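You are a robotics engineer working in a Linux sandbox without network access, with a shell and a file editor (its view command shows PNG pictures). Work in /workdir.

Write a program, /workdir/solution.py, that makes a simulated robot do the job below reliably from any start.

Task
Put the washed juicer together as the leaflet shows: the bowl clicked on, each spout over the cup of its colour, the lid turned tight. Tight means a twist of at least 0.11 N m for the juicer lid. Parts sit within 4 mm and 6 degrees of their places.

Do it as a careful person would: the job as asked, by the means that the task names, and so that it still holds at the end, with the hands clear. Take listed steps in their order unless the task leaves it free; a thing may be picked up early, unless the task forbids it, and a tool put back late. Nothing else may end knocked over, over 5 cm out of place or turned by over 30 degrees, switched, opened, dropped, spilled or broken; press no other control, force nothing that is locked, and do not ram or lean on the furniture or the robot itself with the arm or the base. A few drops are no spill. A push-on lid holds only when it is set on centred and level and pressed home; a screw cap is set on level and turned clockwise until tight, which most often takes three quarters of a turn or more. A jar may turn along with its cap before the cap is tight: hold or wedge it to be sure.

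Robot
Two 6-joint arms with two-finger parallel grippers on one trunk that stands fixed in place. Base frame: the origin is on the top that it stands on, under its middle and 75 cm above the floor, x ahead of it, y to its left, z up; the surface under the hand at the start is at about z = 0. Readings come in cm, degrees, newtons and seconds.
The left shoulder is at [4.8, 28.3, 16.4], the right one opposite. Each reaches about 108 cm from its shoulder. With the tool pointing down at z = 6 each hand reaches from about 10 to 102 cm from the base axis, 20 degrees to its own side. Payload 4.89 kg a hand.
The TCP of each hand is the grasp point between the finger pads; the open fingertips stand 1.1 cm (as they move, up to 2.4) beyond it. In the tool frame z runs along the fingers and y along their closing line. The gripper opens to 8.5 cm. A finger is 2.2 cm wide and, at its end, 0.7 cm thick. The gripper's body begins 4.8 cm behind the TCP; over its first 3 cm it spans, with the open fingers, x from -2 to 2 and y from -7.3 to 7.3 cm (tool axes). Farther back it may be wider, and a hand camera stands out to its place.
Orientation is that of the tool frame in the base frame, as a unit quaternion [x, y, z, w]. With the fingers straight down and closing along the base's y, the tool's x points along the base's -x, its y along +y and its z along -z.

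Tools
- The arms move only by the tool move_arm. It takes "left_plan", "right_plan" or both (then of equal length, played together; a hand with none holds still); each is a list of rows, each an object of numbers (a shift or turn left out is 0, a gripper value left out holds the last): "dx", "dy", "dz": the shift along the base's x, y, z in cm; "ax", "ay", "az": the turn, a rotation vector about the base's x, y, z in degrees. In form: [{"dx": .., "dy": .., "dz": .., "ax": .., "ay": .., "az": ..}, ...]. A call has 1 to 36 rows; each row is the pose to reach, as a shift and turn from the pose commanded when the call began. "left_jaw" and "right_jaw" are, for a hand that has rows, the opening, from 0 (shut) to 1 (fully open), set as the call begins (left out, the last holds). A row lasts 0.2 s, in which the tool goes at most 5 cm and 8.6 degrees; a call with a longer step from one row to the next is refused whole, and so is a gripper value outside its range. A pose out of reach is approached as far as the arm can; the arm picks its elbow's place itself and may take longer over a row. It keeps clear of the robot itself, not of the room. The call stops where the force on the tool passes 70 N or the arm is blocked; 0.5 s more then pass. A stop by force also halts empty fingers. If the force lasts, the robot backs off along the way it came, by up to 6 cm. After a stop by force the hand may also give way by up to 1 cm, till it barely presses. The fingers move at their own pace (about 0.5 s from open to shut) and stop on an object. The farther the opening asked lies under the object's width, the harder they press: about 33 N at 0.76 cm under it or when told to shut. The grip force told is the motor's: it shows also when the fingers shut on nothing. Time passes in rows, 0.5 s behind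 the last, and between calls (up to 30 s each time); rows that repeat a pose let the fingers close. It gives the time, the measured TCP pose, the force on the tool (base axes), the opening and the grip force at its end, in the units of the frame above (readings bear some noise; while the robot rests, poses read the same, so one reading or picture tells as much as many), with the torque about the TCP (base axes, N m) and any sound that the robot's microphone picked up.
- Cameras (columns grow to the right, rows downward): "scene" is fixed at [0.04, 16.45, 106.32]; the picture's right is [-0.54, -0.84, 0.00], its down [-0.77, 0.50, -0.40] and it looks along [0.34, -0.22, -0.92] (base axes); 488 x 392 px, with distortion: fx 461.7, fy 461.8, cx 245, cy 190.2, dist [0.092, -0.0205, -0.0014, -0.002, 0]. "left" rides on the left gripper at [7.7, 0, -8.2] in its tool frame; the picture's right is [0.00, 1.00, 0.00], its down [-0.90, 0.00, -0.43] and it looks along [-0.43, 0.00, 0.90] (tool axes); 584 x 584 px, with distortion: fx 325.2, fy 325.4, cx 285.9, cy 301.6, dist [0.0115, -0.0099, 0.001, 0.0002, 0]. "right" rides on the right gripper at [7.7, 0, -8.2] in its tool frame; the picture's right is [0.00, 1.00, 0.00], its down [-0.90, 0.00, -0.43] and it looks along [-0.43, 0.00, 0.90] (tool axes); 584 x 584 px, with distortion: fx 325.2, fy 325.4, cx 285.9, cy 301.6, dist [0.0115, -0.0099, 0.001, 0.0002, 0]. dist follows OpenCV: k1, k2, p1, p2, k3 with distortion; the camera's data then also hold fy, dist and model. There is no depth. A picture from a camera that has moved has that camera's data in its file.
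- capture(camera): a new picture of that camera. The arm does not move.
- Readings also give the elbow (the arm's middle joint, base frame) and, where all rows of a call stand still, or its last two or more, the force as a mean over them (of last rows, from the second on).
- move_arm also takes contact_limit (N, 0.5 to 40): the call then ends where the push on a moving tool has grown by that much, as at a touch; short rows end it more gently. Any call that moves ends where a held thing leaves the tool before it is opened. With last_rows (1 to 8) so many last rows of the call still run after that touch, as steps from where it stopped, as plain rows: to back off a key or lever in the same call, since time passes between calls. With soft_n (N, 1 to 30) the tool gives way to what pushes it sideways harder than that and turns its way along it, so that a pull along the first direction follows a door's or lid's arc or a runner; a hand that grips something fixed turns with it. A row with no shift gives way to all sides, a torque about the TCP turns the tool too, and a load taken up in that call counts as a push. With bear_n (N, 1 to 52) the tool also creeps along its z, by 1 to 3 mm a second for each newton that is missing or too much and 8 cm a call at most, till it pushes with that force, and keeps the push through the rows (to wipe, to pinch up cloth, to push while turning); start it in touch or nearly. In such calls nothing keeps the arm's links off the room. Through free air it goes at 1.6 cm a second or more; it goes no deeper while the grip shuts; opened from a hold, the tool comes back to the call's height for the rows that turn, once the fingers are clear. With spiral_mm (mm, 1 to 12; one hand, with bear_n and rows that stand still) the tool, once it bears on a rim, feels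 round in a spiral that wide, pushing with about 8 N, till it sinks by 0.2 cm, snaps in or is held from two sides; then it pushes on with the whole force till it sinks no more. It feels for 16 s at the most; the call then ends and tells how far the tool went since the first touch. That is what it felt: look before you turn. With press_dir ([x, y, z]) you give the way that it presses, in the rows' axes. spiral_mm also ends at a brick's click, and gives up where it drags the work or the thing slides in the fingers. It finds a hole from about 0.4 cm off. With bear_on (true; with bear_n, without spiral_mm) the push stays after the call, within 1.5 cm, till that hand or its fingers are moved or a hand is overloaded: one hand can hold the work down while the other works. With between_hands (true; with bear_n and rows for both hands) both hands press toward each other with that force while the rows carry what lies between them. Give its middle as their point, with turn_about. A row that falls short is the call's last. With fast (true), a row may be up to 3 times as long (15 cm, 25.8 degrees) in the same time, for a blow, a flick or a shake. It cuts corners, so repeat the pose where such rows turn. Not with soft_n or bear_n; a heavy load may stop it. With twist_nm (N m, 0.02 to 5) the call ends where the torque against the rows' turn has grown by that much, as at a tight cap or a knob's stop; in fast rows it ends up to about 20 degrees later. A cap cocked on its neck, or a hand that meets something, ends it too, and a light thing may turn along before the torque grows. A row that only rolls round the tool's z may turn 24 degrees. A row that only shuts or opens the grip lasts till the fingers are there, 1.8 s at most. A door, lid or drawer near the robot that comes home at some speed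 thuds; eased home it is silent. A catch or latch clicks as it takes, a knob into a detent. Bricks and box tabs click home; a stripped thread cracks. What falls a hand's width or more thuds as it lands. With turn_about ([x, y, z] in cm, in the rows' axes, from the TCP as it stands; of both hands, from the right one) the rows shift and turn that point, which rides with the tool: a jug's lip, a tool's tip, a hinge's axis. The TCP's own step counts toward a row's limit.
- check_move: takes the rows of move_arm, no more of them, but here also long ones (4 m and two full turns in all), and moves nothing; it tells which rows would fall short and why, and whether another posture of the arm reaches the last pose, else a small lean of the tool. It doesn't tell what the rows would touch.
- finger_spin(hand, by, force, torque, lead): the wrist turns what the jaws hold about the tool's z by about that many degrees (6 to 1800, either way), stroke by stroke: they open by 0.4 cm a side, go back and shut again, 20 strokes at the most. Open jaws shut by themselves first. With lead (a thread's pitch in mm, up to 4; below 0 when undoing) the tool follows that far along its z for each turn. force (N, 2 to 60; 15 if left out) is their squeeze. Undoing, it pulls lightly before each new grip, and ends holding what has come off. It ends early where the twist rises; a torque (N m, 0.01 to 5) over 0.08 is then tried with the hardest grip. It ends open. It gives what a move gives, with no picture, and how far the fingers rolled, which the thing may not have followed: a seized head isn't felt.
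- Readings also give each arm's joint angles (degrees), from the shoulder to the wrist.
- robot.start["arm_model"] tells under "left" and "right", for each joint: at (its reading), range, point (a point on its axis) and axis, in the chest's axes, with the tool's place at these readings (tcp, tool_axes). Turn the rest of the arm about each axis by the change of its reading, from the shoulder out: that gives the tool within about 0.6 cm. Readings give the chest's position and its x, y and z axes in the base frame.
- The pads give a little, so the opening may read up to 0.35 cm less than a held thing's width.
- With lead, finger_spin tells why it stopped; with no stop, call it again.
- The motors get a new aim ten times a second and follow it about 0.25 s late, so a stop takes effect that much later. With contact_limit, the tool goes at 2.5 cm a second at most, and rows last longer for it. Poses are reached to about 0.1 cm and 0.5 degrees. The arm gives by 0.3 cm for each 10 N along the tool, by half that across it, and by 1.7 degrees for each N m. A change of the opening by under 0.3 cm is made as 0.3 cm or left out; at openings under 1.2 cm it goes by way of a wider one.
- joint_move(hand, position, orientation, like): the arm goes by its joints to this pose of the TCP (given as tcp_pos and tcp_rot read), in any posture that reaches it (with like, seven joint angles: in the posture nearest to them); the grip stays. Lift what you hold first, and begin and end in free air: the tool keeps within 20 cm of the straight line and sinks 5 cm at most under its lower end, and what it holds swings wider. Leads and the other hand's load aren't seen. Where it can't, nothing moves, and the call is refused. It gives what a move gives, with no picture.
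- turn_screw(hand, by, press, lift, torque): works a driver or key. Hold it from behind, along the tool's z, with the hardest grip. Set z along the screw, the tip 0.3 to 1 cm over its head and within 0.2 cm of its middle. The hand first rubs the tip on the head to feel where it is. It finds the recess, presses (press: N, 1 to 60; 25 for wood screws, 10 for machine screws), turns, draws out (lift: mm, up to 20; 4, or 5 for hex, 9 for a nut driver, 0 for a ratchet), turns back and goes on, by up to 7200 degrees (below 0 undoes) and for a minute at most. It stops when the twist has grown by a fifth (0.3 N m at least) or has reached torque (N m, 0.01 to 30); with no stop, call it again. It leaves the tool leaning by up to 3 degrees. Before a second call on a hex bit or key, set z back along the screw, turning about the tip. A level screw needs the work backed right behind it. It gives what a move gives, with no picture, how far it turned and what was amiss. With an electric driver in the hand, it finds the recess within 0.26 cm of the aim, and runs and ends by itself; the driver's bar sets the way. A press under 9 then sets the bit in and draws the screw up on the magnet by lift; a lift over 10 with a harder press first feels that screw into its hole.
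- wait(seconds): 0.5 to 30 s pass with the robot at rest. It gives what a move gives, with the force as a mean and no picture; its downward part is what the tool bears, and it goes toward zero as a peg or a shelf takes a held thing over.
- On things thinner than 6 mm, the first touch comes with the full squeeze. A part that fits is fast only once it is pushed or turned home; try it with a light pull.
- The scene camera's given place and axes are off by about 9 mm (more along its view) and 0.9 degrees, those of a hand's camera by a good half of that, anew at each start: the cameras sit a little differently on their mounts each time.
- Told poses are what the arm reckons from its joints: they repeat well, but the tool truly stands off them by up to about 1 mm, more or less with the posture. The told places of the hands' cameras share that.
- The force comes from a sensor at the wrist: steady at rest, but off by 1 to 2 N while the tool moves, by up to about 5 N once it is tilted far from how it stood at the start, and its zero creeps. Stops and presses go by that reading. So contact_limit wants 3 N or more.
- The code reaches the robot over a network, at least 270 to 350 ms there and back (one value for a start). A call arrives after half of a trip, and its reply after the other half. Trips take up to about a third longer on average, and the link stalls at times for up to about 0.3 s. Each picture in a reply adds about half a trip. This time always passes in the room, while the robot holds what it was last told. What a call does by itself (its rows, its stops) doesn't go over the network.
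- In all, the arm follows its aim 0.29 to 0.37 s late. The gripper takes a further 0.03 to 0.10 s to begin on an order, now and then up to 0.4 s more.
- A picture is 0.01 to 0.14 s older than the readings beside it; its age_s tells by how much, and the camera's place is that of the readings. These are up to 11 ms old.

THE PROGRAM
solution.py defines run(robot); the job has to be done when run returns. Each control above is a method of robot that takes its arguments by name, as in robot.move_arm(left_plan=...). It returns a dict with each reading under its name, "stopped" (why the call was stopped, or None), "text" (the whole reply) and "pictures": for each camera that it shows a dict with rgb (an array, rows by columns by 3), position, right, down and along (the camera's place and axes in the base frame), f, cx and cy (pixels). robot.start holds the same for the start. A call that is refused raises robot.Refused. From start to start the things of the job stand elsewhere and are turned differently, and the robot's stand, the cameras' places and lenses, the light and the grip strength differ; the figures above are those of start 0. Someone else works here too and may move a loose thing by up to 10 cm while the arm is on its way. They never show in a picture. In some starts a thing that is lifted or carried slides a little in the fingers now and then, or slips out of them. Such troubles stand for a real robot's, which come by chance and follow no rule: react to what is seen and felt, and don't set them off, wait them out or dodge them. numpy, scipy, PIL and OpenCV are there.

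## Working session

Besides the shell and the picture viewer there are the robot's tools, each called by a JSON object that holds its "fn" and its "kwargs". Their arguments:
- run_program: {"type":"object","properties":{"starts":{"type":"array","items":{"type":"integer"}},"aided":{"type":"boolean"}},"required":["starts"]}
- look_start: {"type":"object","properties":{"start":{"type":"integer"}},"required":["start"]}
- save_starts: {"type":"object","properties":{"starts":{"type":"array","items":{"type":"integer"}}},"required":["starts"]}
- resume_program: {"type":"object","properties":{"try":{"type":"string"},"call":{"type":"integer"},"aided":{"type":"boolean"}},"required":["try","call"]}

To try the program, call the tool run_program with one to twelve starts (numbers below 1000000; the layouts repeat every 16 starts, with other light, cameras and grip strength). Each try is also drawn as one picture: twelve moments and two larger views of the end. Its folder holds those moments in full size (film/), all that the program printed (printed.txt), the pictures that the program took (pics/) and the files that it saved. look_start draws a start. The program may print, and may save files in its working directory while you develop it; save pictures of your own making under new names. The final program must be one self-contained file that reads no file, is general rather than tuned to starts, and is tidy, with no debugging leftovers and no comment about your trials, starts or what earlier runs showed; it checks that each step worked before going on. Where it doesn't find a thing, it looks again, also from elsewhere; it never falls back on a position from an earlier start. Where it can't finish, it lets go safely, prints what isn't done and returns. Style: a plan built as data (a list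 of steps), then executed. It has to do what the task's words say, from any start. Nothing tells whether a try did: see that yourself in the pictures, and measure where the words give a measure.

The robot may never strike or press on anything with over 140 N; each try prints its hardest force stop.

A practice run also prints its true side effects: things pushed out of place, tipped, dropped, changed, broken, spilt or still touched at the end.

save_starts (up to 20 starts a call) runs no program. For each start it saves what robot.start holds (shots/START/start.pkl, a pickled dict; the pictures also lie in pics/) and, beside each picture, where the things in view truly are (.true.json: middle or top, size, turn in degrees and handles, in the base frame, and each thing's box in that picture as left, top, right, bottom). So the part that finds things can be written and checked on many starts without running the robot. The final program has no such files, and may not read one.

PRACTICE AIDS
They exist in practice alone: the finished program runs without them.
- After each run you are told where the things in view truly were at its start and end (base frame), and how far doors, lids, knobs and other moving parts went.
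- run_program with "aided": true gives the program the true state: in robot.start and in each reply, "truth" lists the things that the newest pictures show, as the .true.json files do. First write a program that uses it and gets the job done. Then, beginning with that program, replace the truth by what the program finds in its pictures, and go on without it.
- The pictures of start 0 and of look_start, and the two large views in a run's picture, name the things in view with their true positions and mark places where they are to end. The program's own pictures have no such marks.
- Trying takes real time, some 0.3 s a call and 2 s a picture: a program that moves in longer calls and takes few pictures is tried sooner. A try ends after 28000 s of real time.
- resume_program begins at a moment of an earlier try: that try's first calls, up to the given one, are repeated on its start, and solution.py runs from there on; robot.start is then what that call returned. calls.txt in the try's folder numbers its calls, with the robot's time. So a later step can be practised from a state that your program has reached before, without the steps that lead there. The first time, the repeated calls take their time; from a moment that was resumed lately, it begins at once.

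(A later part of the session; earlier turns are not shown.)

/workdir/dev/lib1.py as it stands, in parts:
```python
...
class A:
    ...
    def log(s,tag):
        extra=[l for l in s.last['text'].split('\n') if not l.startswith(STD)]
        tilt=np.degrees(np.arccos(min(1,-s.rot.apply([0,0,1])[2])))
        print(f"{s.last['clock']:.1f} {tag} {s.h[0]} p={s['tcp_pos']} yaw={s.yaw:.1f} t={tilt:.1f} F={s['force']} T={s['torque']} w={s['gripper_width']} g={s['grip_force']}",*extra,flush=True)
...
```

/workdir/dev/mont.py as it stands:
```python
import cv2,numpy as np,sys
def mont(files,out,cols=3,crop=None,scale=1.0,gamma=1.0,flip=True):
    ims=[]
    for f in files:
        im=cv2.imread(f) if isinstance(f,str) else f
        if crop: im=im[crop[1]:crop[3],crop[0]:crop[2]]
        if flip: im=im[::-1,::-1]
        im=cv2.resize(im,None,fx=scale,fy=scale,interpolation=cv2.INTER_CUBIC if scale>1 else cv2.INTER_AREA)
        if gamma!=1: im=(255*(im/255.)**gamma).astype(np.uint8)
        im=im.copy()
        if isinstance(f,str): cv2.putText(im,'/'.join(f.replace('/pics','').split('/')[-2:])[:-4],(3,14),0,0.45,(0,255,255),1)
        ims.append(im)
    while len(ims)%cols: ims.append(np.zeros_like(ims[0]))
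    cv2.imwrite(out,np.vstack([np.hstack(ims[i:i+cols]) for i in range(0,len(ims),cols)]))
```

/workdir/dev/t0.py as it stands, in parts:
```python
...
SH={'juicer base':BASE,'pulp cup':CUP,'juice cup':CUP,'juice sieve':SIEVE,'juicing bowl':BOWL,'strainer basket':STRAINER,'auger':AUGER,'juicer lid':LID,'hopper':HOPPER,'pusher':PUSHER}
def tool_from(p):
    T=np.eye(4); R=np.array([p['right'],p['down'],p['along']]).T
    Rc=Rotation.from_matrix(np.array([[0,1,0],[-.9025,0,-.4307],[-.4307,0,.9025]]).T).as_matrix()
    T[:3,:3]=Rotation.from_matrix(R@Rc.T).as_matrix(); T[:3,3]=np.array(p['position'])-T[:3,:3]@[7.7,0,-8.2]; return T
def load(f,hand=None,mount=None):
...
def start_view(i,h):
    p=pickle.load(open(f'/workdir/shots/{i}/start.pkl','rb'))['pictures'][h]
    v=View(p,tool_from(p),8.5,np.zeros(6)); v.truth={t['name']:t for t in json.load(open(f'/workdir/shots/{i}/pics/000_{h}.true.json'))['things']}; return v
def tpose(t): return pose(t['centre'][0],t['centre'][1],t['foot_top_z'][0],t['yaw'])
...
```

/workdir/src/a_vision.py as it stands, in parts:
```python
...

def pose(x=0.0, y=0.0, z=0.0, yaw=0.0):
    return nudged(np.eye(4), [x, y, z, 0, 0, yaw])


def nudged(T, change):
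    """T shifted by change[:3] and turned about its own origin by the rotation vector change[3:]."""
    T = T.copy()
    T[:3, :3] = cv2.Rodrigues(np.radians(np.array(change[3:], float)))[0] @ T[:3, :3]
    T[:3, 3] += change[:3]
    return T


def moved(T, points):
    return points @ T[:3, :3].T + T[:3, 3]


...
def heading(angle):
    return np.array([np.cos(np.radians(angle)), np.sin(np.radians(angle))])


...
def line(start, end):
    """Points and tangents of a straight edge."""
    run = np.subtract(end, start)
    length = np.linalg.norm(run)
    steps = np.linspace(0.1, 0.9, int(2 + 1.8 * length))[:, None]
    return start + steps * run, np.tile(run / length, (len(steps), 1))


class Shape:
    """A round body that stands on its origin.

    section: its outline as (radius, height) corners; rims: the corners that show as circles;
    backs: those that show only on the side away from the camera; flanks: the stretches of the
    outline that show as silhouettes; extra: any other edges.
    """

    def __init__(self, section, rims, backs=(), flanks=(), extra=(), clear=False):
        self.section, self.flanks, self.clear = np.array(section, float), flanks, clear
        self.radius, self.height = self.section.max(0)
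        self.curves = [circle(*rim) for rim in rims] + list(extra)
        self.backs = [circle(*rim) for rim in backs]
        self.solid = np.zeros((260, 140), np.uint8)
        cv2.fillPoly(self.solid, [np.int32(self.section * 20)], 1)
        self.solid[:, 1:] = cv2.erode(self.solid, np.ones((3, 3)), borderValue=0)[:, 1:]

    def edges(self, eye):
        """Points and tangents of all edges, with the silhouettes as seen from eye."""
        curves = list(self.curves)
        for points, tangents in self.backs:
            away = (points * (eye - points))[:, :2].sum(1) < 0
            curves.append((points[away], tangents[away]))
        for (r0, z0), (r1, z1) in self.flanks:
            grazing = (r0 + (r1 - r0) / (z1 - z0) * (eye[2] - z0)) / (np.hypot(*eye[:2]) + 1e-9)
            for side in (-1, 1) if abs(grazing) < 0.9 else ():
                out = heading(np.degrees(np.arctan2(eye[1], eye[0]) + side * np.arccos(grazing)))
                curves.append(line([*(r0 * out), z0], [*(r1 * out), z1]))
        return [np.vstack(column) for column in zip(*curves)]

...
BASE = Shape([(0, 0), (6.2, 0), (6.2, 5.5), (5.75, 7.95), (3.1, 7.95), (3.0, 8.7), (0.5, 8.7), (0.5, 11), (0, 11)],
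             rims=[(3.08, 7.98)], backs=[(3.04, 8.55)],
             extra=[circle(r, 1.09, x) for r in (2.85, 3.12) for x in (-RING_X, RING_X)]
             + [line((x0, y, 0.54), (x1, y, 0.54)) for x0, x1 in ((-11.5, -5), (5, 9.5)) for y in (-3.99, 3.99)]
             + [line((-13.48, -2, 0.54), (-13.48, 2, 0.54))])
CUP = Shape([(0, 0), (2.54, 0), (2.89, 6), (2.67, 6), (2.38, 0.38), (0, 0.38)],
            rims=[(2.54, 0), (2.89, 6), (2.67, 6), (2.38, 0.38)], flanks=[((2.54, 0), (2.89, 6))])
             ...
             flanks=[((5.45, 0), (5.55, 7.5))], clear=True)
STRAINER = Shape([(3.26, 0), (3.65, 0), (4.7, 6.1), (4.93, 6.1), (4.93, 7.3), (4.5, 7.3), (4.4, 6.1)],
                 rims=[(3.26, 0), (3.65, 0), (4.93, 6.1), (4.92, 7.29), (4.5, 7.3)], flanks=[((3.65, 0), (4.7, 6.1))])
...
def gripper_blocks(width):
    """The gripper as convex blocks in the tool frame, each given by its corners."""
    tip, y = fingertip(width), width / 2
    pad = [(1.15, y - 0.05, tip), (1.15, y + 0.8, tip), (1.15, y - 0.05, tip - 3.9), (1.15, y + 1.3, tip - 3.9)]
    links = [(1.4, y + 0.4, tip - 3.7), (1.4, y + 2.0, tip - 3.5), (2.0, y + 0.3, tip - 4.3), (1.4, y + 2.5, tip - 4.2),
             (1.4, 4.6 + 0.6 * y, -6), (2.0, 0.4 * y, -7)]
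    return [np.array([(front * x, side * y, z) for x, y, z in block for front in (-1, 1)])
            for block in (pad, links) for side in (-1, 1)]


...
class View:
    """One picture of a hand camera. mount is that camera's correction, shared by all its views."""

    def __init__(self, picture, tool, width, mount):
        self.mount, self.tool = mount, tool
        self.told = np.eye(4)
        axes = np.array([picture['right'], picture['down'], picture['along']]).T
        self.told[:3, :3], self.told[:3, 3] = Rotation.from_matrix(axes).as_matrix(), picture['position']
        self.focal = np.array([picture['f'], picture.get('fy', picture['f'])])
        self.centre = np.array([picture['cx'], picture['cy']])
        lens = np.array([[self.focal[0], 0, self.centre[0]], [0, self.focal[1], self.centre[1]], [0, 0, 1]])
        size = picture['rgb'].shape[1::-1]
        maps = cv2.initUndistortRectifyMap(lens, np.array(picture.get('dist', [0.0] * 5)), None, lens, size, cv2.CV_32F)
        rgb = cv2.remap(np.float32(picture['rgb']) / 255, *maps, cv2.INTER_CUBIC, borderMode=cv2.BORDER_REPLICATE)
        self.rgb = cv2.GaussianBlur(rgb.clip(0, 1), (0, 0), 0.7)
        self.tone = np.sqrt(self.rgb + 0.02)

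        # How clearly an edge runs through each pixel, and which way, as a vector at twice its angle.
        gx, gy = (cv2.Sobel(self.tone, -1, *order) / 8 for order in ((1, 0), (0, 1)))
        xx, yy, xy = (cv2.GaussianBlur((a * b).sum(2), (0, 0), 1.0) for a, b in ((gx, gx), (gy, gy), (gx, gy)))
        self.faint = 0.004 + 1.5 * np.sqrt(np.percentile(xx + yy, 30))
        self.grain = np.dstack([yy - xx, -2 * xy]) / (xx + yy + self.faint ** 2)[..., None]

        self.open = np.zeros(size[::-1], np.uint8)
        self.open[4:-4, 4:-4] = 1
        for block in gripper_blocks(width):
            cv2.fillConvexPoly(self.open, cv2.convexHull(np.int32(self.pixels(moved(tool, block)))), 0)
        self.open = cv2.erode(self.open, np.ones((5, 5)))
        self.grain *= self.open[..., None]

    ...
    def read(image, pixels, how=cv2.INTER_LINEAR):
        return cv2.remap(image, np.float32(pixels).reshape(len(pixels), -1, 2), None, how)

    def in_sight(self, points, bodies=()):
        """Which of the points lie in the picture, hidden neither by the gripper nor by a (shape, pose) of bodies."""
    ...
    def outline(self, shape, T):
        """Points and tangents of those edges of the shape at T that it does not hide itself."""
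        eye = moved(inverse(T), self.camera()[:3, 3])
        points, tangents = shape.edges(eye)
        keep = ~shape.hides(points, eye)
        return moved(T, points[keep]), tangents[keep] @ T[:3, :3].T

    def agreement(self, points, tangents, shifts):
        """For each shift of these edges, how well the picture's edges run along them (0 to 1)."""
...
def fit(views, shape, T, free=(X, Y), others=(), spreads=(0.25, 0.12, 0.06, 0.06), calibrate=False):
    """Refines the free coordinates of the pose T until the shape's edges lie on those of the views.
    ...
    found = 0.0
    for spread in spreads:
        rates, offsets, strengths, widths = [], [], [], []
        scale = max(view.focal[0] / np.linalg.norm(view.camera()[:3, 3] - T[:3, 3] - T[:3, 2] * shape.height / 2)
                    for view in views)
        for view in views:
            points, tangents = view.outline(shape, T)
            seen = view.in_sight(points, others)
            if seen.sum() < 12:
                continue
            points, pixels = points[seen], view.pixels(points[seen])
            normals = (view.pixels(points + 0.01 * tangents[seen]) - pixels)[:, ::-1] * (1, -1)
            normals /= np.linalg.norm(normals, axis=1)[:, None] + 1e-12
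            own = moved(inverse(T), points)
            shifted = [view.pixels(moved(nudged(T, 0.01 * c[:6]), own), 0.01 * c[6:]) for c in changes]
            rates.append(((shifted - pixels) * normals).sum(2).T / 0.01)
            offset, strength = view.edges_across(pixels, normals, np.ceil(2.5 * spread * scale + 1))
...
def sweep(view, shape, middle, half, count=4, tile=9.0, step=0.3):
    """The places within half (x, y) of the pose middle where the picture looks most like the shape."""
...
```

View /workdir/pics/a.png

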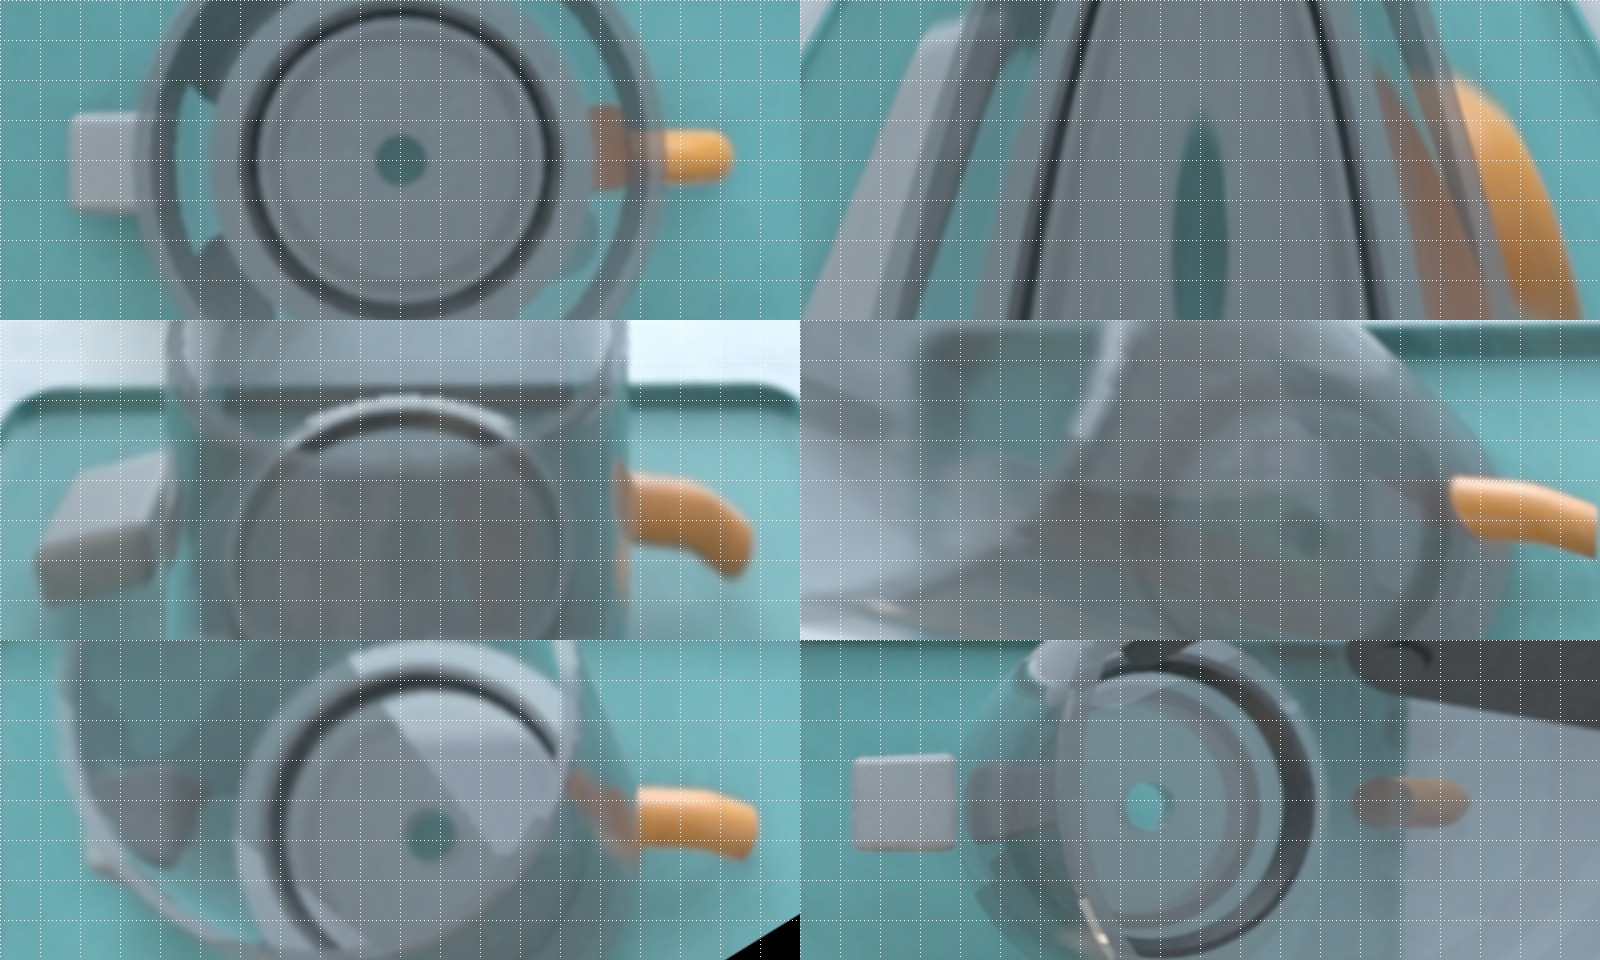

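```bash
cd /workdir; python - <<'EOF'
s=open('src/a_vision.py').read()
s=s.replace("""outline that show as silhouettes; extra: any other edges.""","""outline that show as silhouettes; pipes: (start, end, radius) of tubes on it; extra: any other edges.""")
s=s.replace("""flanks=(), extra=(), clear=False):
        self.section, self.flanks, self.clear = np.array(section, float), flanks, clear""","""flanks=(), pipes=(), extra=(), clear=False):
        self.section, self.flanks, self.pipes, self.clear = np.array(section, float), flanks, pipes, clear""")
s=s.replace("""        return [np.vstack(column) for column in zip(*curves)]""","""        for start, end, radius in self.pipes:
            out = np.cross(np.subtract(end, start), eye - start)
            out *= radius / np.linalg.norm(out)
            curves += [line(start + side * out, end + side * out) for side in (-1, 1)]
        return [np.vstack(column) for column in zip(*curves)]""")
s=s.replace("int(2 + 1.8 * length))[:, None]","int(5 + 1.5 * length))[:, None]")
s=s.replace("""CUP = Shape(""","""MOTOR = Shape(BASE.section, rims=[(3.08, 7.98), (5.65, 7.9), (6.2, 0.6)], backs=[(3.04, 8.55)],
              flanks=[((6.2, 0.6), (6.2, 5.5))])
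CUP = Shape(""")
s=s.replace("""STRAINER = Shape(""","""SPOUTS = Shape([(0, 0), (5.55, 0), (5.55, 7.5), (0, 7.5)], rims=[],
               pipes=[((5.7, 0, 2.25), (7.2, 0, 2.05), 0.62), ((7.2, 0, 2.05), (8.3, 0, 1.4), 0.62)],
               extra=[line((-6.1, y, 2.9), (-8.55, y, 2.3)) for y in (-1.23, 1.23)]
               + [line((-8.65, -1.2, 2.2), (-8.65, 1.2, 2.2))])
STRAINER = Shape(""")
s=s.replace("if seen.sum() < 12:","if seen.sum() < 8:")
open('src/a_vision.py','w').write(s)
EOF
cat > dev/t5.py <<'EOF'
from t0 import *
SH2=dict(SH); SH2['juicer base']=MOTOR
out={}
for i in range(16):
  for h in('right','left'):
    v=start_view(i,h); t0=time.time(); line_=[]
    for n,S in SH2.items():
        t=v.truth.get(n); vis=0
        if t:
            P,_=v.outline(S,tpose(t)); vis=v.in_sight(P).mean()
        if vis<.6: continue
        C=sweep(v,S,pose(35,0,.4*(n!='juicer base')),(27,54),count=5); R=[]
        for T in C:
            T,q=fit([v],S,T,free=(X,Y,Z),spreads=(.25,.12,.06)); a=v.agreement(*v.outline(S,T),np.zeros((1,3)))[0]
            near=min(v.truth.values(),key=lambda u:np.linalg.norm(T[:2,3]-u['centre'][:2])); dd=np.linalg.norm(T[:2,3]-near['centre'][:2])
            R.append((round(float(a),2),round(float(q),2),near['name'] if dd<3 else 'x',round(T[2,3],1)))
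        tr=[r for r in R if r[2]==n]; fa=[r for r in R if r[2]!=n and not(S is CUP and 'cup' in r[2])]
        out.setdefault(n,[]).append((i,h[0],round(vis,1),max(tr) if tr else None,max(fa) if fa else None))
for n,L in out.items():
    print(n)
    for l in L: print('  ',l[0],l[1],l[2],l[3] and (l[3][:2],float(l[3][3])),l[4] and (l[4][:3],float(l[4][3])))
EOF
cd dev; time python t5.py
```

```text
juicer base
   0 r 1.0 ((0.91, 0.67), 0.9) ((0.53, 0.28, 'juicer lid'), -0.1)
   1 r 1.0 ((0.87, 0.61), -0.0) ((0.42, 0.2, 'juicer lid'), 1.0)
   3 r 1.0 ((0.88, 0.66), 0.1) ((0.53, 0.24, 'juicer lid'), -0.2)
   4 r 1.0 ((0.89, 0.62), 0.9) ((0.49, 0.21, 'juicer lid'), -0.2)
   6 r 1.0 ((0.94, 0.67), 0.7) ((0.52, 0.23, 'juicer lid'), -1.8)
   8 r 0.9 ((0.93, 0.65), -0.1) ((0.52, 0.24, 'x'), -1.7)
   10 r 0.7 ((0.85, 0.67), 0.7) ((0.4, 0.28, 'juicer lid'), -0.5)
   11 r 0.6 ((0.89, 0.65), 0.7) ((0.51, 0.28, 'juicer lid'), 0.0)
   12 r 0.6 ((0.81, 0.66), -0.2) ((0.52, 0.38, 'juicer lid'), -0.9)
pulp cup
   0 r 1.0 ((0.82, 0.61), 1.9) ((0.86, 0.56, 'x'), -0.8)
   1 r 0.9 ((0.78, 0.56), 0.6) ((0.74, 0.56, 'x'), -1.9)
   2 r 0.6 ((0.71, 0.57), -0.2) ((0.55, 0.29, 'juicer lid'), -0.6)
   3 r 0.9 ((0.77, 0.62), 0.6) ((0.74, 0.52, 'x'), -2.2)
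   4 r 0.8 ((0.76, 0.66), 1.7) ((0.71, 0.38, 'juicer lid'), -2.3)
   8 r 0.7 ((0.76, 0.7), 0.7) ((0.84, 0.64, 'x'), -2.0)
   11 r 1.0 ((0.8, 0.63), 1.0) ((0.86, 0.62, 'x'), -1.2)
   13 r 0.7 ((0.66, 0.66), 2.0) ((0.77, 0.29, 'x'), -1.2)
juice sieve
   0 r 1.0 ((0.79, 0.67), 1.3) ((0.81, 0.65, 'x'), 2.6)
   1 r 0.8 ((0.75, 0.66), 0.4) ((0.74, 0.48, 'x'), 0.5)
   3 r 1.0 ((0.82, 0.72), 0.5) ((0.77, 0.62, 'x'), 1.5)
   4 r 0.9 ((0.83, 0.7), 1.3) ((0.8, 0.49, 'x'), 1.1)
   8 r 0.7 ((0.82, 0.73), 0.3) ((0.78, 0.42, 'juicer lid'), -0.9)
   11 r 1.0 ((0.88, 0.83), 0.9) ((0.82, 0.6, 'x'), 2.2)
   13 r 0.7 ((0.62, 0.75), 1.6) ((0.75, 0.46, 'x'), 2.2)
juicer lid
   0 r 1.0 ((0.82, 0.57), 1.3) ((0.52, 0.18, 'juicer base'), 0.2)
   1 r 1.0 ((0.71, 0.48), 0.4) ((0.44, 0.21, 'juice cup'), 0.3)
   2 r 0.6 ((0.82, 0.5), -0.7) ((0.39, 0.19, 'pulp cup'), 0.1)
   3 r 1.0 ((0.84, 0.64), 0.4) ((0.5, 0.22, 'juice cup'), -0.5)
   4 r 1.0 ((0.82, 0.4), 0.0) ((0.42, 0.23, 'x'), 2.5)
   5 r 1.0 ((0.8, 0.58), 1.0) ((0.51, 0.37, 'juicer base'), 0.6)
   6 r 1.0 ((0.78, 0.61), 1.1) ((0.49, 0.18, 'juicer base'), 0.4)
   7 r 0.9 ((0.79, 0.52), 1.5) ((0.42, 0.19, 'x'), -0.1)
   8 r 1.0 ((0.83, 0.61), 0.3) ((0.54, 0.33, 'x'), 0.9)
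   9 r 0.9 ((0.72, 0.53), 0.3) ((0.48, 0.37, 'juicer base'), 1.3)
   10 r 1.0 ((0.76, 0.55), 1.0) ((0.49, 0.29, 'x'), 1.4)
   11 r 1.0 ((0.84, 0.65), 0.9) ((0.59, 0.24, 'juicer base'), 0.7)
   12 r 0.7 ((0.77, 0.56), 0.1) ((0.5, 0.32, 'juicer base'), 0.7)
   13 r 1.0 ((0.75, 0.58), 1.6) ((0.43, 0.22, 'x'), 2.0)
   14 r 0.9 ((0.86, 0.69), 0.8) ((0.48, 0.34, 'x'), 0.8)
   15 r 0.7 ((0.72, 0.41), 0.4) ((0.37, 0.16, 'x'), -1.2)
juicing bowl
   0 l 1.0 ((0.9, 0.63), -0.1) ((0.51, 0.19, 'hopper'), 1.3)
   1 l 1.0 ((0.82, 0.58), -0.4) ((0.4, 0.21, 'x'), 1.0)
   3 l 1.0 ((0.82, 0.51), 0.9) ((0.37, 0.19, 'x'), 0.8)
   5 l 1.0 ((0.88, 0.59), 0.3) ((0.54, 0.2, 'hopper'), -0.3)
   6 l 1.0 ((0.88, 0.67), 0.5) ((0.49, 0.22, 'hopper'), -0.0)
   7 l 1.0 ((0.75, 0.43), 0.9) ((0.38, 0.21, 'square bowl'), -2.5)
   8 l 1.0 ((0.86, 0.49), 0.1) ((0.51, 0.16, 'x'), 0.1)
   9 l 1.0 ((0.88, 0.74), 0.6) ((0.39, 0.21, 'x'), -2.3)
   10 l 0.8 ((0.58, 0.3), 1.4) ((0.24, 0.17, 'x'), -0.3)
   11 l 1.0 ((0.83, 0.6), 1.0) ((0.4, 0.18, 'square bowl'), 2.1)
   12 l 1.0 ((0.76, 0.54), 2.0) ((0.56, 0.24, 'hopper'), -2.7)
   13 l 1.0 ((0.78, 0.56), 0.0) ((0.38, 0.2, 'x'), -0.7)
   14 l 1.0 ((0.82, 0.42), -0.0) ((0.33, 0.16, 'square bowl'), -2.3)
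   15 l 1.0 ((0.8, 0.64), 0.6) ((0.35, 0.19, 'x'), -1.3)
auger
   0 l 0.8 ((0.75, 0.56), -0.2) ((0.44, 0.22, 'hopper'), 1.5)
   3 l 0.9 ((0.65, 0.48), 0.8) ((0.3, 0.28, 'x'), 4.7)
   5 l 1.0 ((0.66, 0.52), 0.3) ((0.45, 0.23, 'hopper'), 2.2)
   6 l 1.0 ((0.66, 0.53), 0.4) ((0.49, 0.24, 'hopper'), 3.3)
   7 l 1.0 ((0.71, 0.56), 0.8) ((0.28, 0.17, 'x'), 4.3)
   14 l 1.0 ((0.66, 0.47), 0.1) ((0.24, 0.2, 'x'), 2.7)
juice cup
   1 r 1.0 ((0.87, 0.73), 0.7) ((0.74, 0.56, 'x'), -1.9)
   3 r 0.9 ((0.91, 0.77), 0.9) ((0.74, 0.52, 'x'), -2.2)
   6 r 1.0 ((0.91, 0.71), 0.9) ((0.77, 0.57, 'x'), -1.8)
hopper
   5 l 1.0 ((0.94, 0.76), 0.3) ((0.67, 0.28, 'juicing bowl'), 0.1)
   6 l 0.9 ((0.92, 0.8), 0.3) ((0.69, 0.35, 'juicing bowl'), -0.7)
   12 l 0.7 ((0.96, 0.79), 2.0) ((0.55, 0.27, 'square bowl'), 2.5)
real	0m8.396s
user	0m9.072s
sys	0m0.357s
```

```bash
cd /workdir; grep CHK runs/008_start0/printed.txt | cut -c1-420; grep -A6 "^clock\|fall short" runs/008_start0/printed.txt | head -20 | cut -c1-400; python -c "
import sys; sys.path.insert(0,'dev')
from mont import mont
mont([f'shots/{i}/pics/000_scene.png' for i in range(16)],'pics/a.png',cols=4,scale=0.95,gamma=0.8,flip=False)
"
```

```text
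CHK [ 24.2 -43.5   8.5   0. ] 0.4 {'stopped': None, 'right hand would fall short': "row 2 (row 2: the arm would meet the robot's body; short by 11.5 cm and 0.0 degrees; no clear posture reaches the last pose from here; it does with the tool turned by [-11.0, 11.0, 0.0] degrees about the base axes)"}
CHK [ 24.2 -34.1   8.5   0. ] 0.5 {'stopped': None, 'right hand would fall short': "row 2 (row 2: the arm would meet the robot's body; short by 5.2 cm and 0.0 degrees; no clear posture reaches the last pose from here; it does with the tool turned by [-15.0, 0.0, 0.0] degrees about the base axes)"}
CHK [ 24.2 -38.8   8.5   0. ] 0.5 {'stopped': None, 'right hand would fall short': "row 2 (row 2: the arm would meet the robot's body; short by 4.7 cm and 0.0 degrees; no clear posture reaches the last pose from here; it does with the tool turned by [-11.0, 11.0, 0.0] degrees about the base axes)"}
CHK [ 28.9 -38.8   8.5  90. ] 0.5 {'stopped': None, 'every row is in reach': ''}
CHK [ 19.5 -38.8   8.5  90. ] 0.8 {'stopped': None, 'right hand would fall short': "row 1, 2 (row 1: the arm would meet the robot's body; short by 4.8 cm and 27.0 degrees; no clear posture reaches the last pose from here; it does with the tool turned by [-21.0, 21.0, 0.0] degrees about the base axes)"}
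CHK [ 28.9 -38.8   8.5 -90. ] 0.5 {'stopped': None, 'every row is in reach': ''}
CHK [ 24.2 -38.8   8.5 150. ] 0.4 {'stopped': None, 'right hand would fall short': 'row 1, 2 (row 1: joint 6 at its end (1 is at the shoulder); short by 0.8 cm and 8.0 degrees; no clear posture reaches the last pose from here; it does with the tool turned by [-14.0, -4.0, 0.0] degrees about the base axes)'}
CHK [  24.2  -38.8    8.5 -120. ] 0.5 {'stopped': None, 'right hand would fall short': "row 1, 2 (row 1: the arm would meet the robot's body; short by 0.8 cm and 7.0 degrees; no clear posture reaches the last pose from here; it does with the tool turned by [-13.0, 7.0, 0.0] degrees about the base axes)"}
CHK [ 24.2 -38.8   8.5 170. ] 0.6 {'stopped': None, 'right hand would fall short': 'row 1, 2 (row 1: joint 6 at its end (1 is at the shoulder); short by 2.0 cm and 24.0 degrees; no clear posture reaches the last pose from here; it does with the tool turned by [-15.0, 3.0, 0.0] degrees about the base axes)'}
CHK [ 24.2 -43.5   8.5   0. ] 0.4 {'stopped': None, 'right hand would fall short': "row 2 (row 2: the arm would meet the robot's body; short by 11.5 cm and 0.0 degrees; no clear posture reaches the last pose from here; it does with the tool turned by [-11.0, 11.0, 0.0] degrees about the base axes)"}
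CHK [ 24.2 -34.1   8.5   0. ] 0.5 {'stopped': None, 'right hand would fall short': "row 2 (row 2: the arm would meet the robot's body; short by 5.2 cm and 0.0 degrees; no clear posture reaches the last pose from here; it does with the tool turned by [-15.0, 0.0, 0.0] degrees about the base axes)"}
CHK [ 24.2 -38.8   8.5   0. ] 0.5 {'stopped': None, 'right hand would fall short': "row 2 (row 2: the arm would meet the robot's body; short by 4.7 cm and 0.0 degrees; no clear posture reaches the last pose from here; it does with the tool turned by [-11.0, 11.0, 0.0] degrees about the base axes)"}
CHK [ 28.9 -38.8   8.5  90. ] 0.5 {'stopped': None, 'every row is in reach': ''}
CHK [ 19.5 -38.8   8.5  90. ] 0.8 {'stopped': None, 'right hand would fall short': "row 1, 2 (row 1: the arm would meet the robot's body; short by 4.8 cm and 27.0 degrees; no clear posture reaches the last pose from here; it does with the tool turned by [-21.0, 21.0, 0.0] degrees about the base axes)"}
CHK [ 28.9 -38.8   8.5 -90. ] 0.5 {'stopped': None, 'every row is in reach': ''}
CHK [ 24.2 -38.8   8.5 150. ] 0.4 {'stopped': None, 'right hand would fall short': 'row 1, 2 (row 1: joint 6 at its end (1 is at the shoulder); short by 0.8 cm and 8.0 degrees; no clear posture reaches the last pose from here; it does with the tool turned by [-14.0, -4.0, 0.0] degrees about the base axes)'}
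CHK [  24.2  -38.8    8.5 -120. ] 0.5 {'stopped': None, 'right hand would fall short': "row 1, 2 (row 1: the arm would meet the robot's body; short by 0.8 cm and 7.0 degrees; no clear posture reaches the last pose from here; it does with the tool turned by [-13.0, 7.0, 0.0] degrees about the base axes)"}
CHK [ 24.2 -38.8   8.5 170. ] 0.6 {'stopped': None, 'right hand would fall short': 'row 1, 2 (row 1: joint 6 at its end (1 is at the shoulder); short by 2.0 cm and 24.0 degrees; no clear posture reaches the last pose from here; it does with the tool turned by [-15.0, 3.0, 0.0] degrees about the base axes)'}
right hand would fall short: row 1, 2 (row 1: joint 6 at its end (1 is at the shoulder); short by 2.0 cm and 24.0 degrees; no clear posture reaches the last pose from here; it does with the tool turned by [-15.0, 3.0, 0.0] degrees about the base axes)
128.1 go r p=[24.66, -38.34, 20.43] yaw=56.8 t=0.0 F=[-0.1, 0.0, 0.1] T=[-0.01, 0.0, 0.03] w=5.49 g=0.0 right hand out of reach, approached as far as the arm can: row 9 (row 9: the arm would meet the robot's body; short by 0.7 cm and 3.0 degrees)
129.3 go r p=[24.57, -38.52, 18.24] yaw=57.6 t=0.3 F=[-0.3, -0.2, 0.2] T=[0.01, -0.01, 0.03] w=5.49 g=0.1 right hand out of reach, approached as far as the arm can: row 1 (row 1: the arm would meet the robot's body; short by 0.6 cm and 0.0 degrees)
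   truth s_pre strainer basket [24.3, -38.7, 4.1] yaw 40.0 tilt 0 [0.4, 7.7]
130.8 go r p=[24.53, -38.54, 18.14] yaw=57.6 t=0.3 F=[0.1, 0.1, 0.0] T=[-0.05, 0.01, 0.03] w=5.49 g=0.1 right hand out of reach, approached as far as the arm can: row 1 (row 1: the arm would meet the robot's body; short by 0.4 cm and 0.0 degrees)
132.2 spread r p=[24.72, -38.64, 18.2] yaw=57.5 t=0.3 F=[7.8, -5.4, 0.3] T=[0.08, 0.08, -0.06] w=8.37 g=0.1
133.5 go r p=[25.06, -39.16, 16.69] yaw=56.9 t=5.8 F=[2.5, -2.8, 3.7] T=[0.2, 0.18, 0.04] w=8.56 g=0.1 stops so far: 1, the hardest at 84 N stopped in row 2 (right hand): the force on the tool passed its limit at 84 N (the readings are from after the stop); the commanded pose is now the measured one
```

View /workdir/pics/a.png

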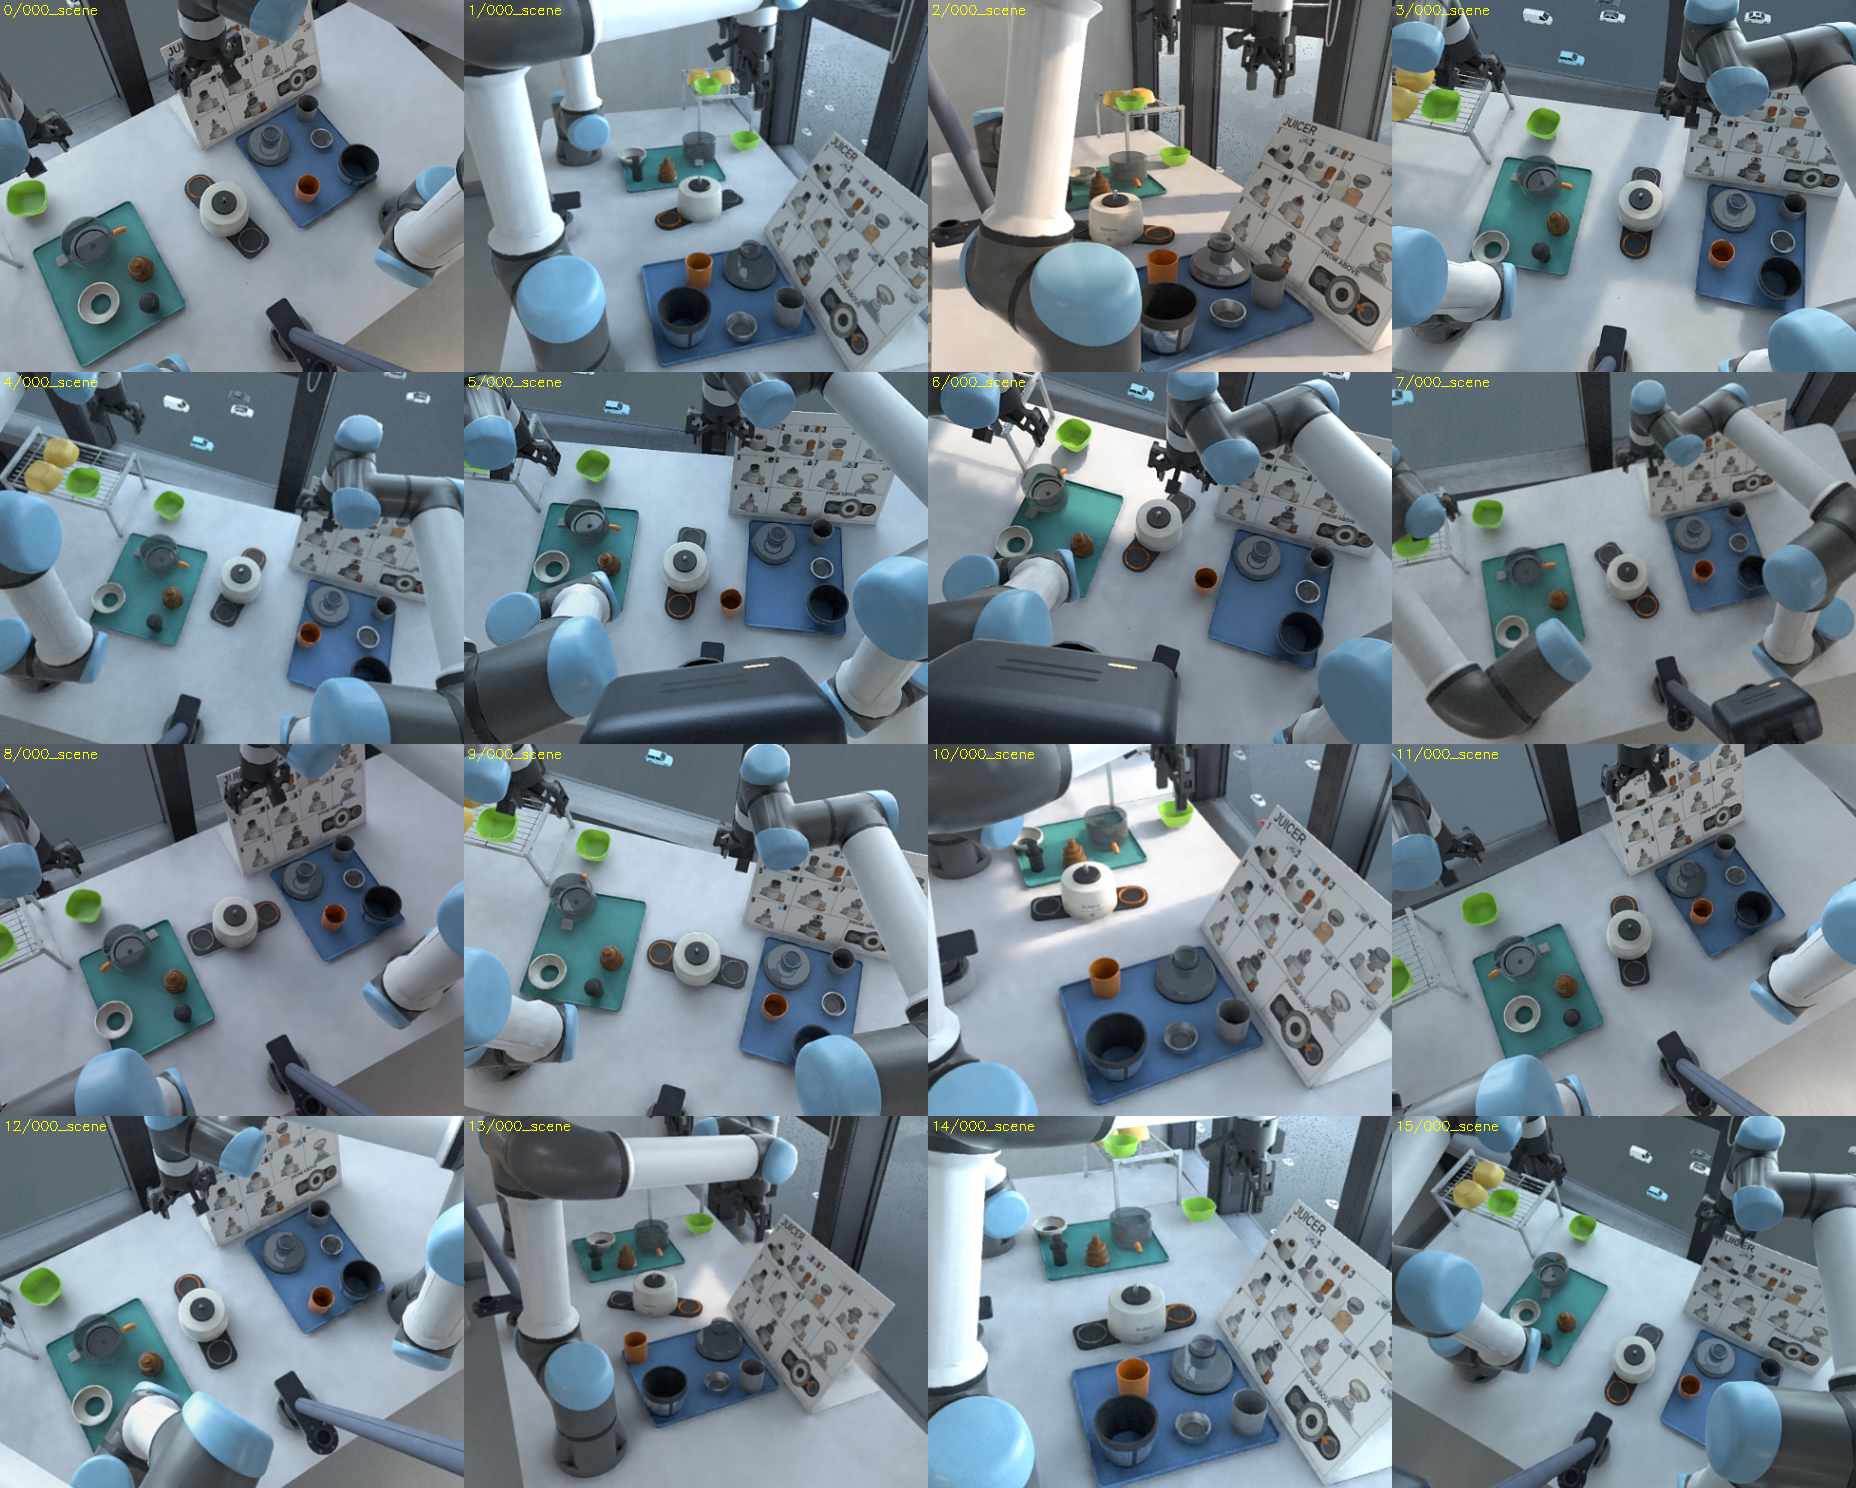

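```bash
cd /workdir; python - <<'EOF'
s=open('src/a_vision.py').read()
s=s.replace('''def pose(x=0.0, y=0.0, z=0.0, yaw=0.0):
    return nudged(np.eye(4), [x, y, z, 0, 0, yaw])
''','''def pose(x=0.0, y=0.0, z=0.0, yaw=0.0, lean=0.0, roll=0.0):
    T = np.eye(4)
    T[:3, :3] = Rotation.from_euler('ZYX', [yaw, lean, roll], degrees=True).as_matrix()
    T[:3, 3] = x, y, z
    return T


def coordinates(T):
    """The six numbers that pose() makes T from."""
    return np.r_[T[:3, 3], Rotation.from_matrix(T[:3, :3]).as_euler('ZYX', degrees=True)]
''')
s=s.replace("in the tool frame, each","in the hand's frame, each").replace("(front * x, side * y, z)","(front * x, side * y, -z)")
s=s.replace("def __init__(self, picture, tool, width, mount):\n        self.mount, self.tool = mount, tool","def __init__(self, picture, hand, width, mount):\n        self.mount = mount").replace("moved(tool, block)","moved(hand, block)")
open('src/a_vision.py','w').write(s)
s=open('dev/t0.py').read()
s=s.replace("T[:3,:3]@[7.7,0,-8.2]; return T","T[:3,:3]@[7.7,0,-8.2]; return T@np.diag([-1.,1,-1,1])")
open('dev/t0.py','w').write(s)
EOF
cat > src/b_arm.py <<'EOF'


# ---------------------------------------------------------------- arms


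class Trouble(Exception):
    """A step did not go as planned."""


class Arm:
    """One arm. Its poses are those of the hand's frame: the TCP, with z up the tool and the camera toward -x."""

    def __init__(self, robot, side, readings):
        self.robot, self.side, self.readings = robot, side, readings
        self.sign = 1 if side == 'left' else -1
        self.column = np.array(robot.start['arm_model'][side]['point'][0][:2])
        self.mount = np.zeros(6)

    def reading(self, name):
        return np.array(self.readings[f'{self.side}_{name}'])

    @property
    def pose(self):
        T = pose(*self.reading('tcp_pos'))
        T[:3, :3] = Rotation.from_quat(self.reading('tcp_rot')).as_matrix() * (-1, 1, -1)
        return T

    @property
    def width(self):
        return float(self.reading('gripper_width'))

    def plan(self, poses):
        here = self.pose
        rows = [np.r_[T[:3, 3] - here[:3, 3], Rotation.from_matrix(T[:3, :3] @ here[:3, :3].T).as_rotvec(degrees=True)]
                for T in poses]
        return {f'{self.side}_plan': [dict(zip(('dx', 'dy', 'dz', 'ax', 'ay', 'az'), row.tolist())) for row in rows]}

    def play(self, poses, jaw=None, **options):
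        """One call of move_arm through these poses. Returns its reply."""
        if jaw is not None:
            options[f'{self.side}_jaw'] = min(jaw / 8.5, 1.0)
        reply = self.robot.move_arm(**self.plan(poses), **options)
        self.readings.update(reply)
        return reply

    def path(self, goals, step, turn=7.5):
        """Short steps from here through the goals; the wrist never turns through the back."""
        poses, start = [], coordinates(self.pose)
        for goal in map(coordinates, goals):
            run = goal - start
            count = int(max(np.linalg.norm(run[:3]) / step, np.linalg.norm(run[3:]) / turn)) + 1
            poses += [pose(*(start + run * (i + 1) / count)) for i in range(count)]
            start = goal
        return poses

    def go(self, *goals, jaw=None, step=4.0, **options):
        """Moves through the goals. Returns why it was stopped, or None."""
        poses = self.path(goals, step)
        for first in range(0, len(poses), 22):
            stopped = self.play(poses[first:first + 22], jaw, **options)['stopped']
            if stopped:
                return stopped
        return None

    def look(self):
        picture = self.robot.capture(camera=self.side)['pictures'][self.side]
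        return View(picture, self.pose, self.width, self.mount)
EOF
cat > dev/harness.py <<'EOF'


# ---- development only: records every call
import pickle as _pk, time as _tm
_job = run
class _Rec:
    def __init__(s, robot):
        s._r = robot; s.Refused = robot.Refused; s.start = robot.start; s.log = [('start', {}, robot.start)]
    def __getattr__(s, name):
        f = getattr(s._r, name)
        def call(**kw):
            r = f(**kw); s.log.append((name, kw, r))
            if name not in ('capture', 'check_move'):
                std = ('clock', 'chest', 'right joints', 'left joints', 'truth') + tuple(h + k for h in ('left_', 'right_') for k in ('tcp_', 'force', 'torque', 'gripper_width', 'grip_force', 'joint angles', 'elbow', 'mean force'))
                extra = [l[:150] for l in r['text'].split('\n') if l and not l.startswith(std)]
                h = 'left' if 'left_plan' in kw else 'right'
                o = {k: (round(v, 2) if isinstance(v, float) else v) for k, v in kw.items() if not k.endswith('plan')}
                s.out.write(f"{len(s.log)-1} t={r['clock']:.1f} {h[0]} p={r[h+'_tcp_pos']} yaw={np.degrees(np.arctan2(*(-Rotation.from_quat(r[h+'_tcp_rot']).as_matrix()[1::-1,0]))):.1f} F={r[h+'_force']} T={r[h+'_torque']} w={r[h+'_gripper_width']} {o} {' | '.join(extra)}\n")
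            else:
                s.out.write(f"{len(s.log)-1} {name} {r['text'][:200] if name == 'check_move' else ''}\n")
            return r
        return call
def run(robot):
    import builtins, traceback
    rec = _Rec(robot); rec.out = open('trace.txt', 'w')
    def say(*a, **k):
        builtins.print(*a, **k); rec.out.write('## ' + ' '.join(map(str, a)) + '\n')
    globals()['print'] = say
    globals()['note'] = lambda *a: rec.out.write('   # ' + ' '.join(str(np.round(x, 2)) if isinstance(x, (np.ndarray, float, np.floating)) else str(x) for x in a) + '\n')
    try:
        _job(rec)
    except Exception:
        say(traceback.format_exc())
    finally:
        rec.out.close(); _pk.dump(rec.log, open('log.pkl', 'wb'))
EOF
cat > dev/job_data.py <<'EOF'


def run(robot):
    R=dict(robot.start); arms=[Arm(robot,s,R) for s in('left','right')]
    for a in arms: a.go(pose(32,44*a.sign,36),jaw=8.5)
    c=None
    for a in arms:
        a.go(pose(35,4+5*a.sign,33)); r=robot.capture(camera=a.side)
        c=np.array([t for t in r['truth'] if t['name']=='juicer base'][0]['centre'][:2])
        for yaw,z,side,ahead in[(0,32,-12*a.sign,3),(-75*a.sign,26,0,3),(0,18,0,4),(75*a.sign,26,0,3),(0,32,12*a.sign,3)]:
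            a.go(pose(*c,z,yaw)@pose(ahead,side)); a.look()
        for x,y,z in[(31,24,33),(35,38,33)]:
            a.go(pose(x,y*a.sign,z)); a.look()
        a.go(pose(32,44*a.sign,36)); a.look()
        if a.side=='left' and c[0]<29:
            def ray(z,rel,lean,jaw):
                rho=np.r_[30,np.arange(27,13.9,-.5)]
                r=robot.check_move(**a.plan([pose(*(a.column+q*heading(-20)),z,rel-20,lean) for q in rho]),left_jaw=jaw/8.5)
                t=r.get('left hand would fall short','')
                import re
                m=re.match(r'row (\d+)',t); why=re.search(r'\(row \d+: ([^;]*)',t)
                note('MAP',jaw,z,lean,rel,rho[int(m.group(1))-1] if m else 0,why and why.group(1))
            a.go(pose(*(a.column+30*heading(-20)),30,-20))
            for jaw in(8.5,2.5):
                a.go(a.pose,jaw=jaw)
                for z in(5.3,9,16):
                    for rel in range(-120,151,30): ray(z,rel,0,jaw)
            for lean in(-20,-10,10,20):
                for rel in(-120,-90,-60,60,90,120): ray(5.3,rel,lean,2.5)
            a.go(a.pose,jaw=4.5)
            for lean in(15,30):
                for z in(8.5,16):
                    for rel in range(-90,91,30): ray(z,rel,lean,4.5)
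            a.go(pose(32,44*a.sign,36),jaw=8.5)
EOF
cat src/a_vision.py src/b_arm.py dev/job_data.py dev/harness.py > solution.py; python -c "import solution"
```

```text
(no output)
```

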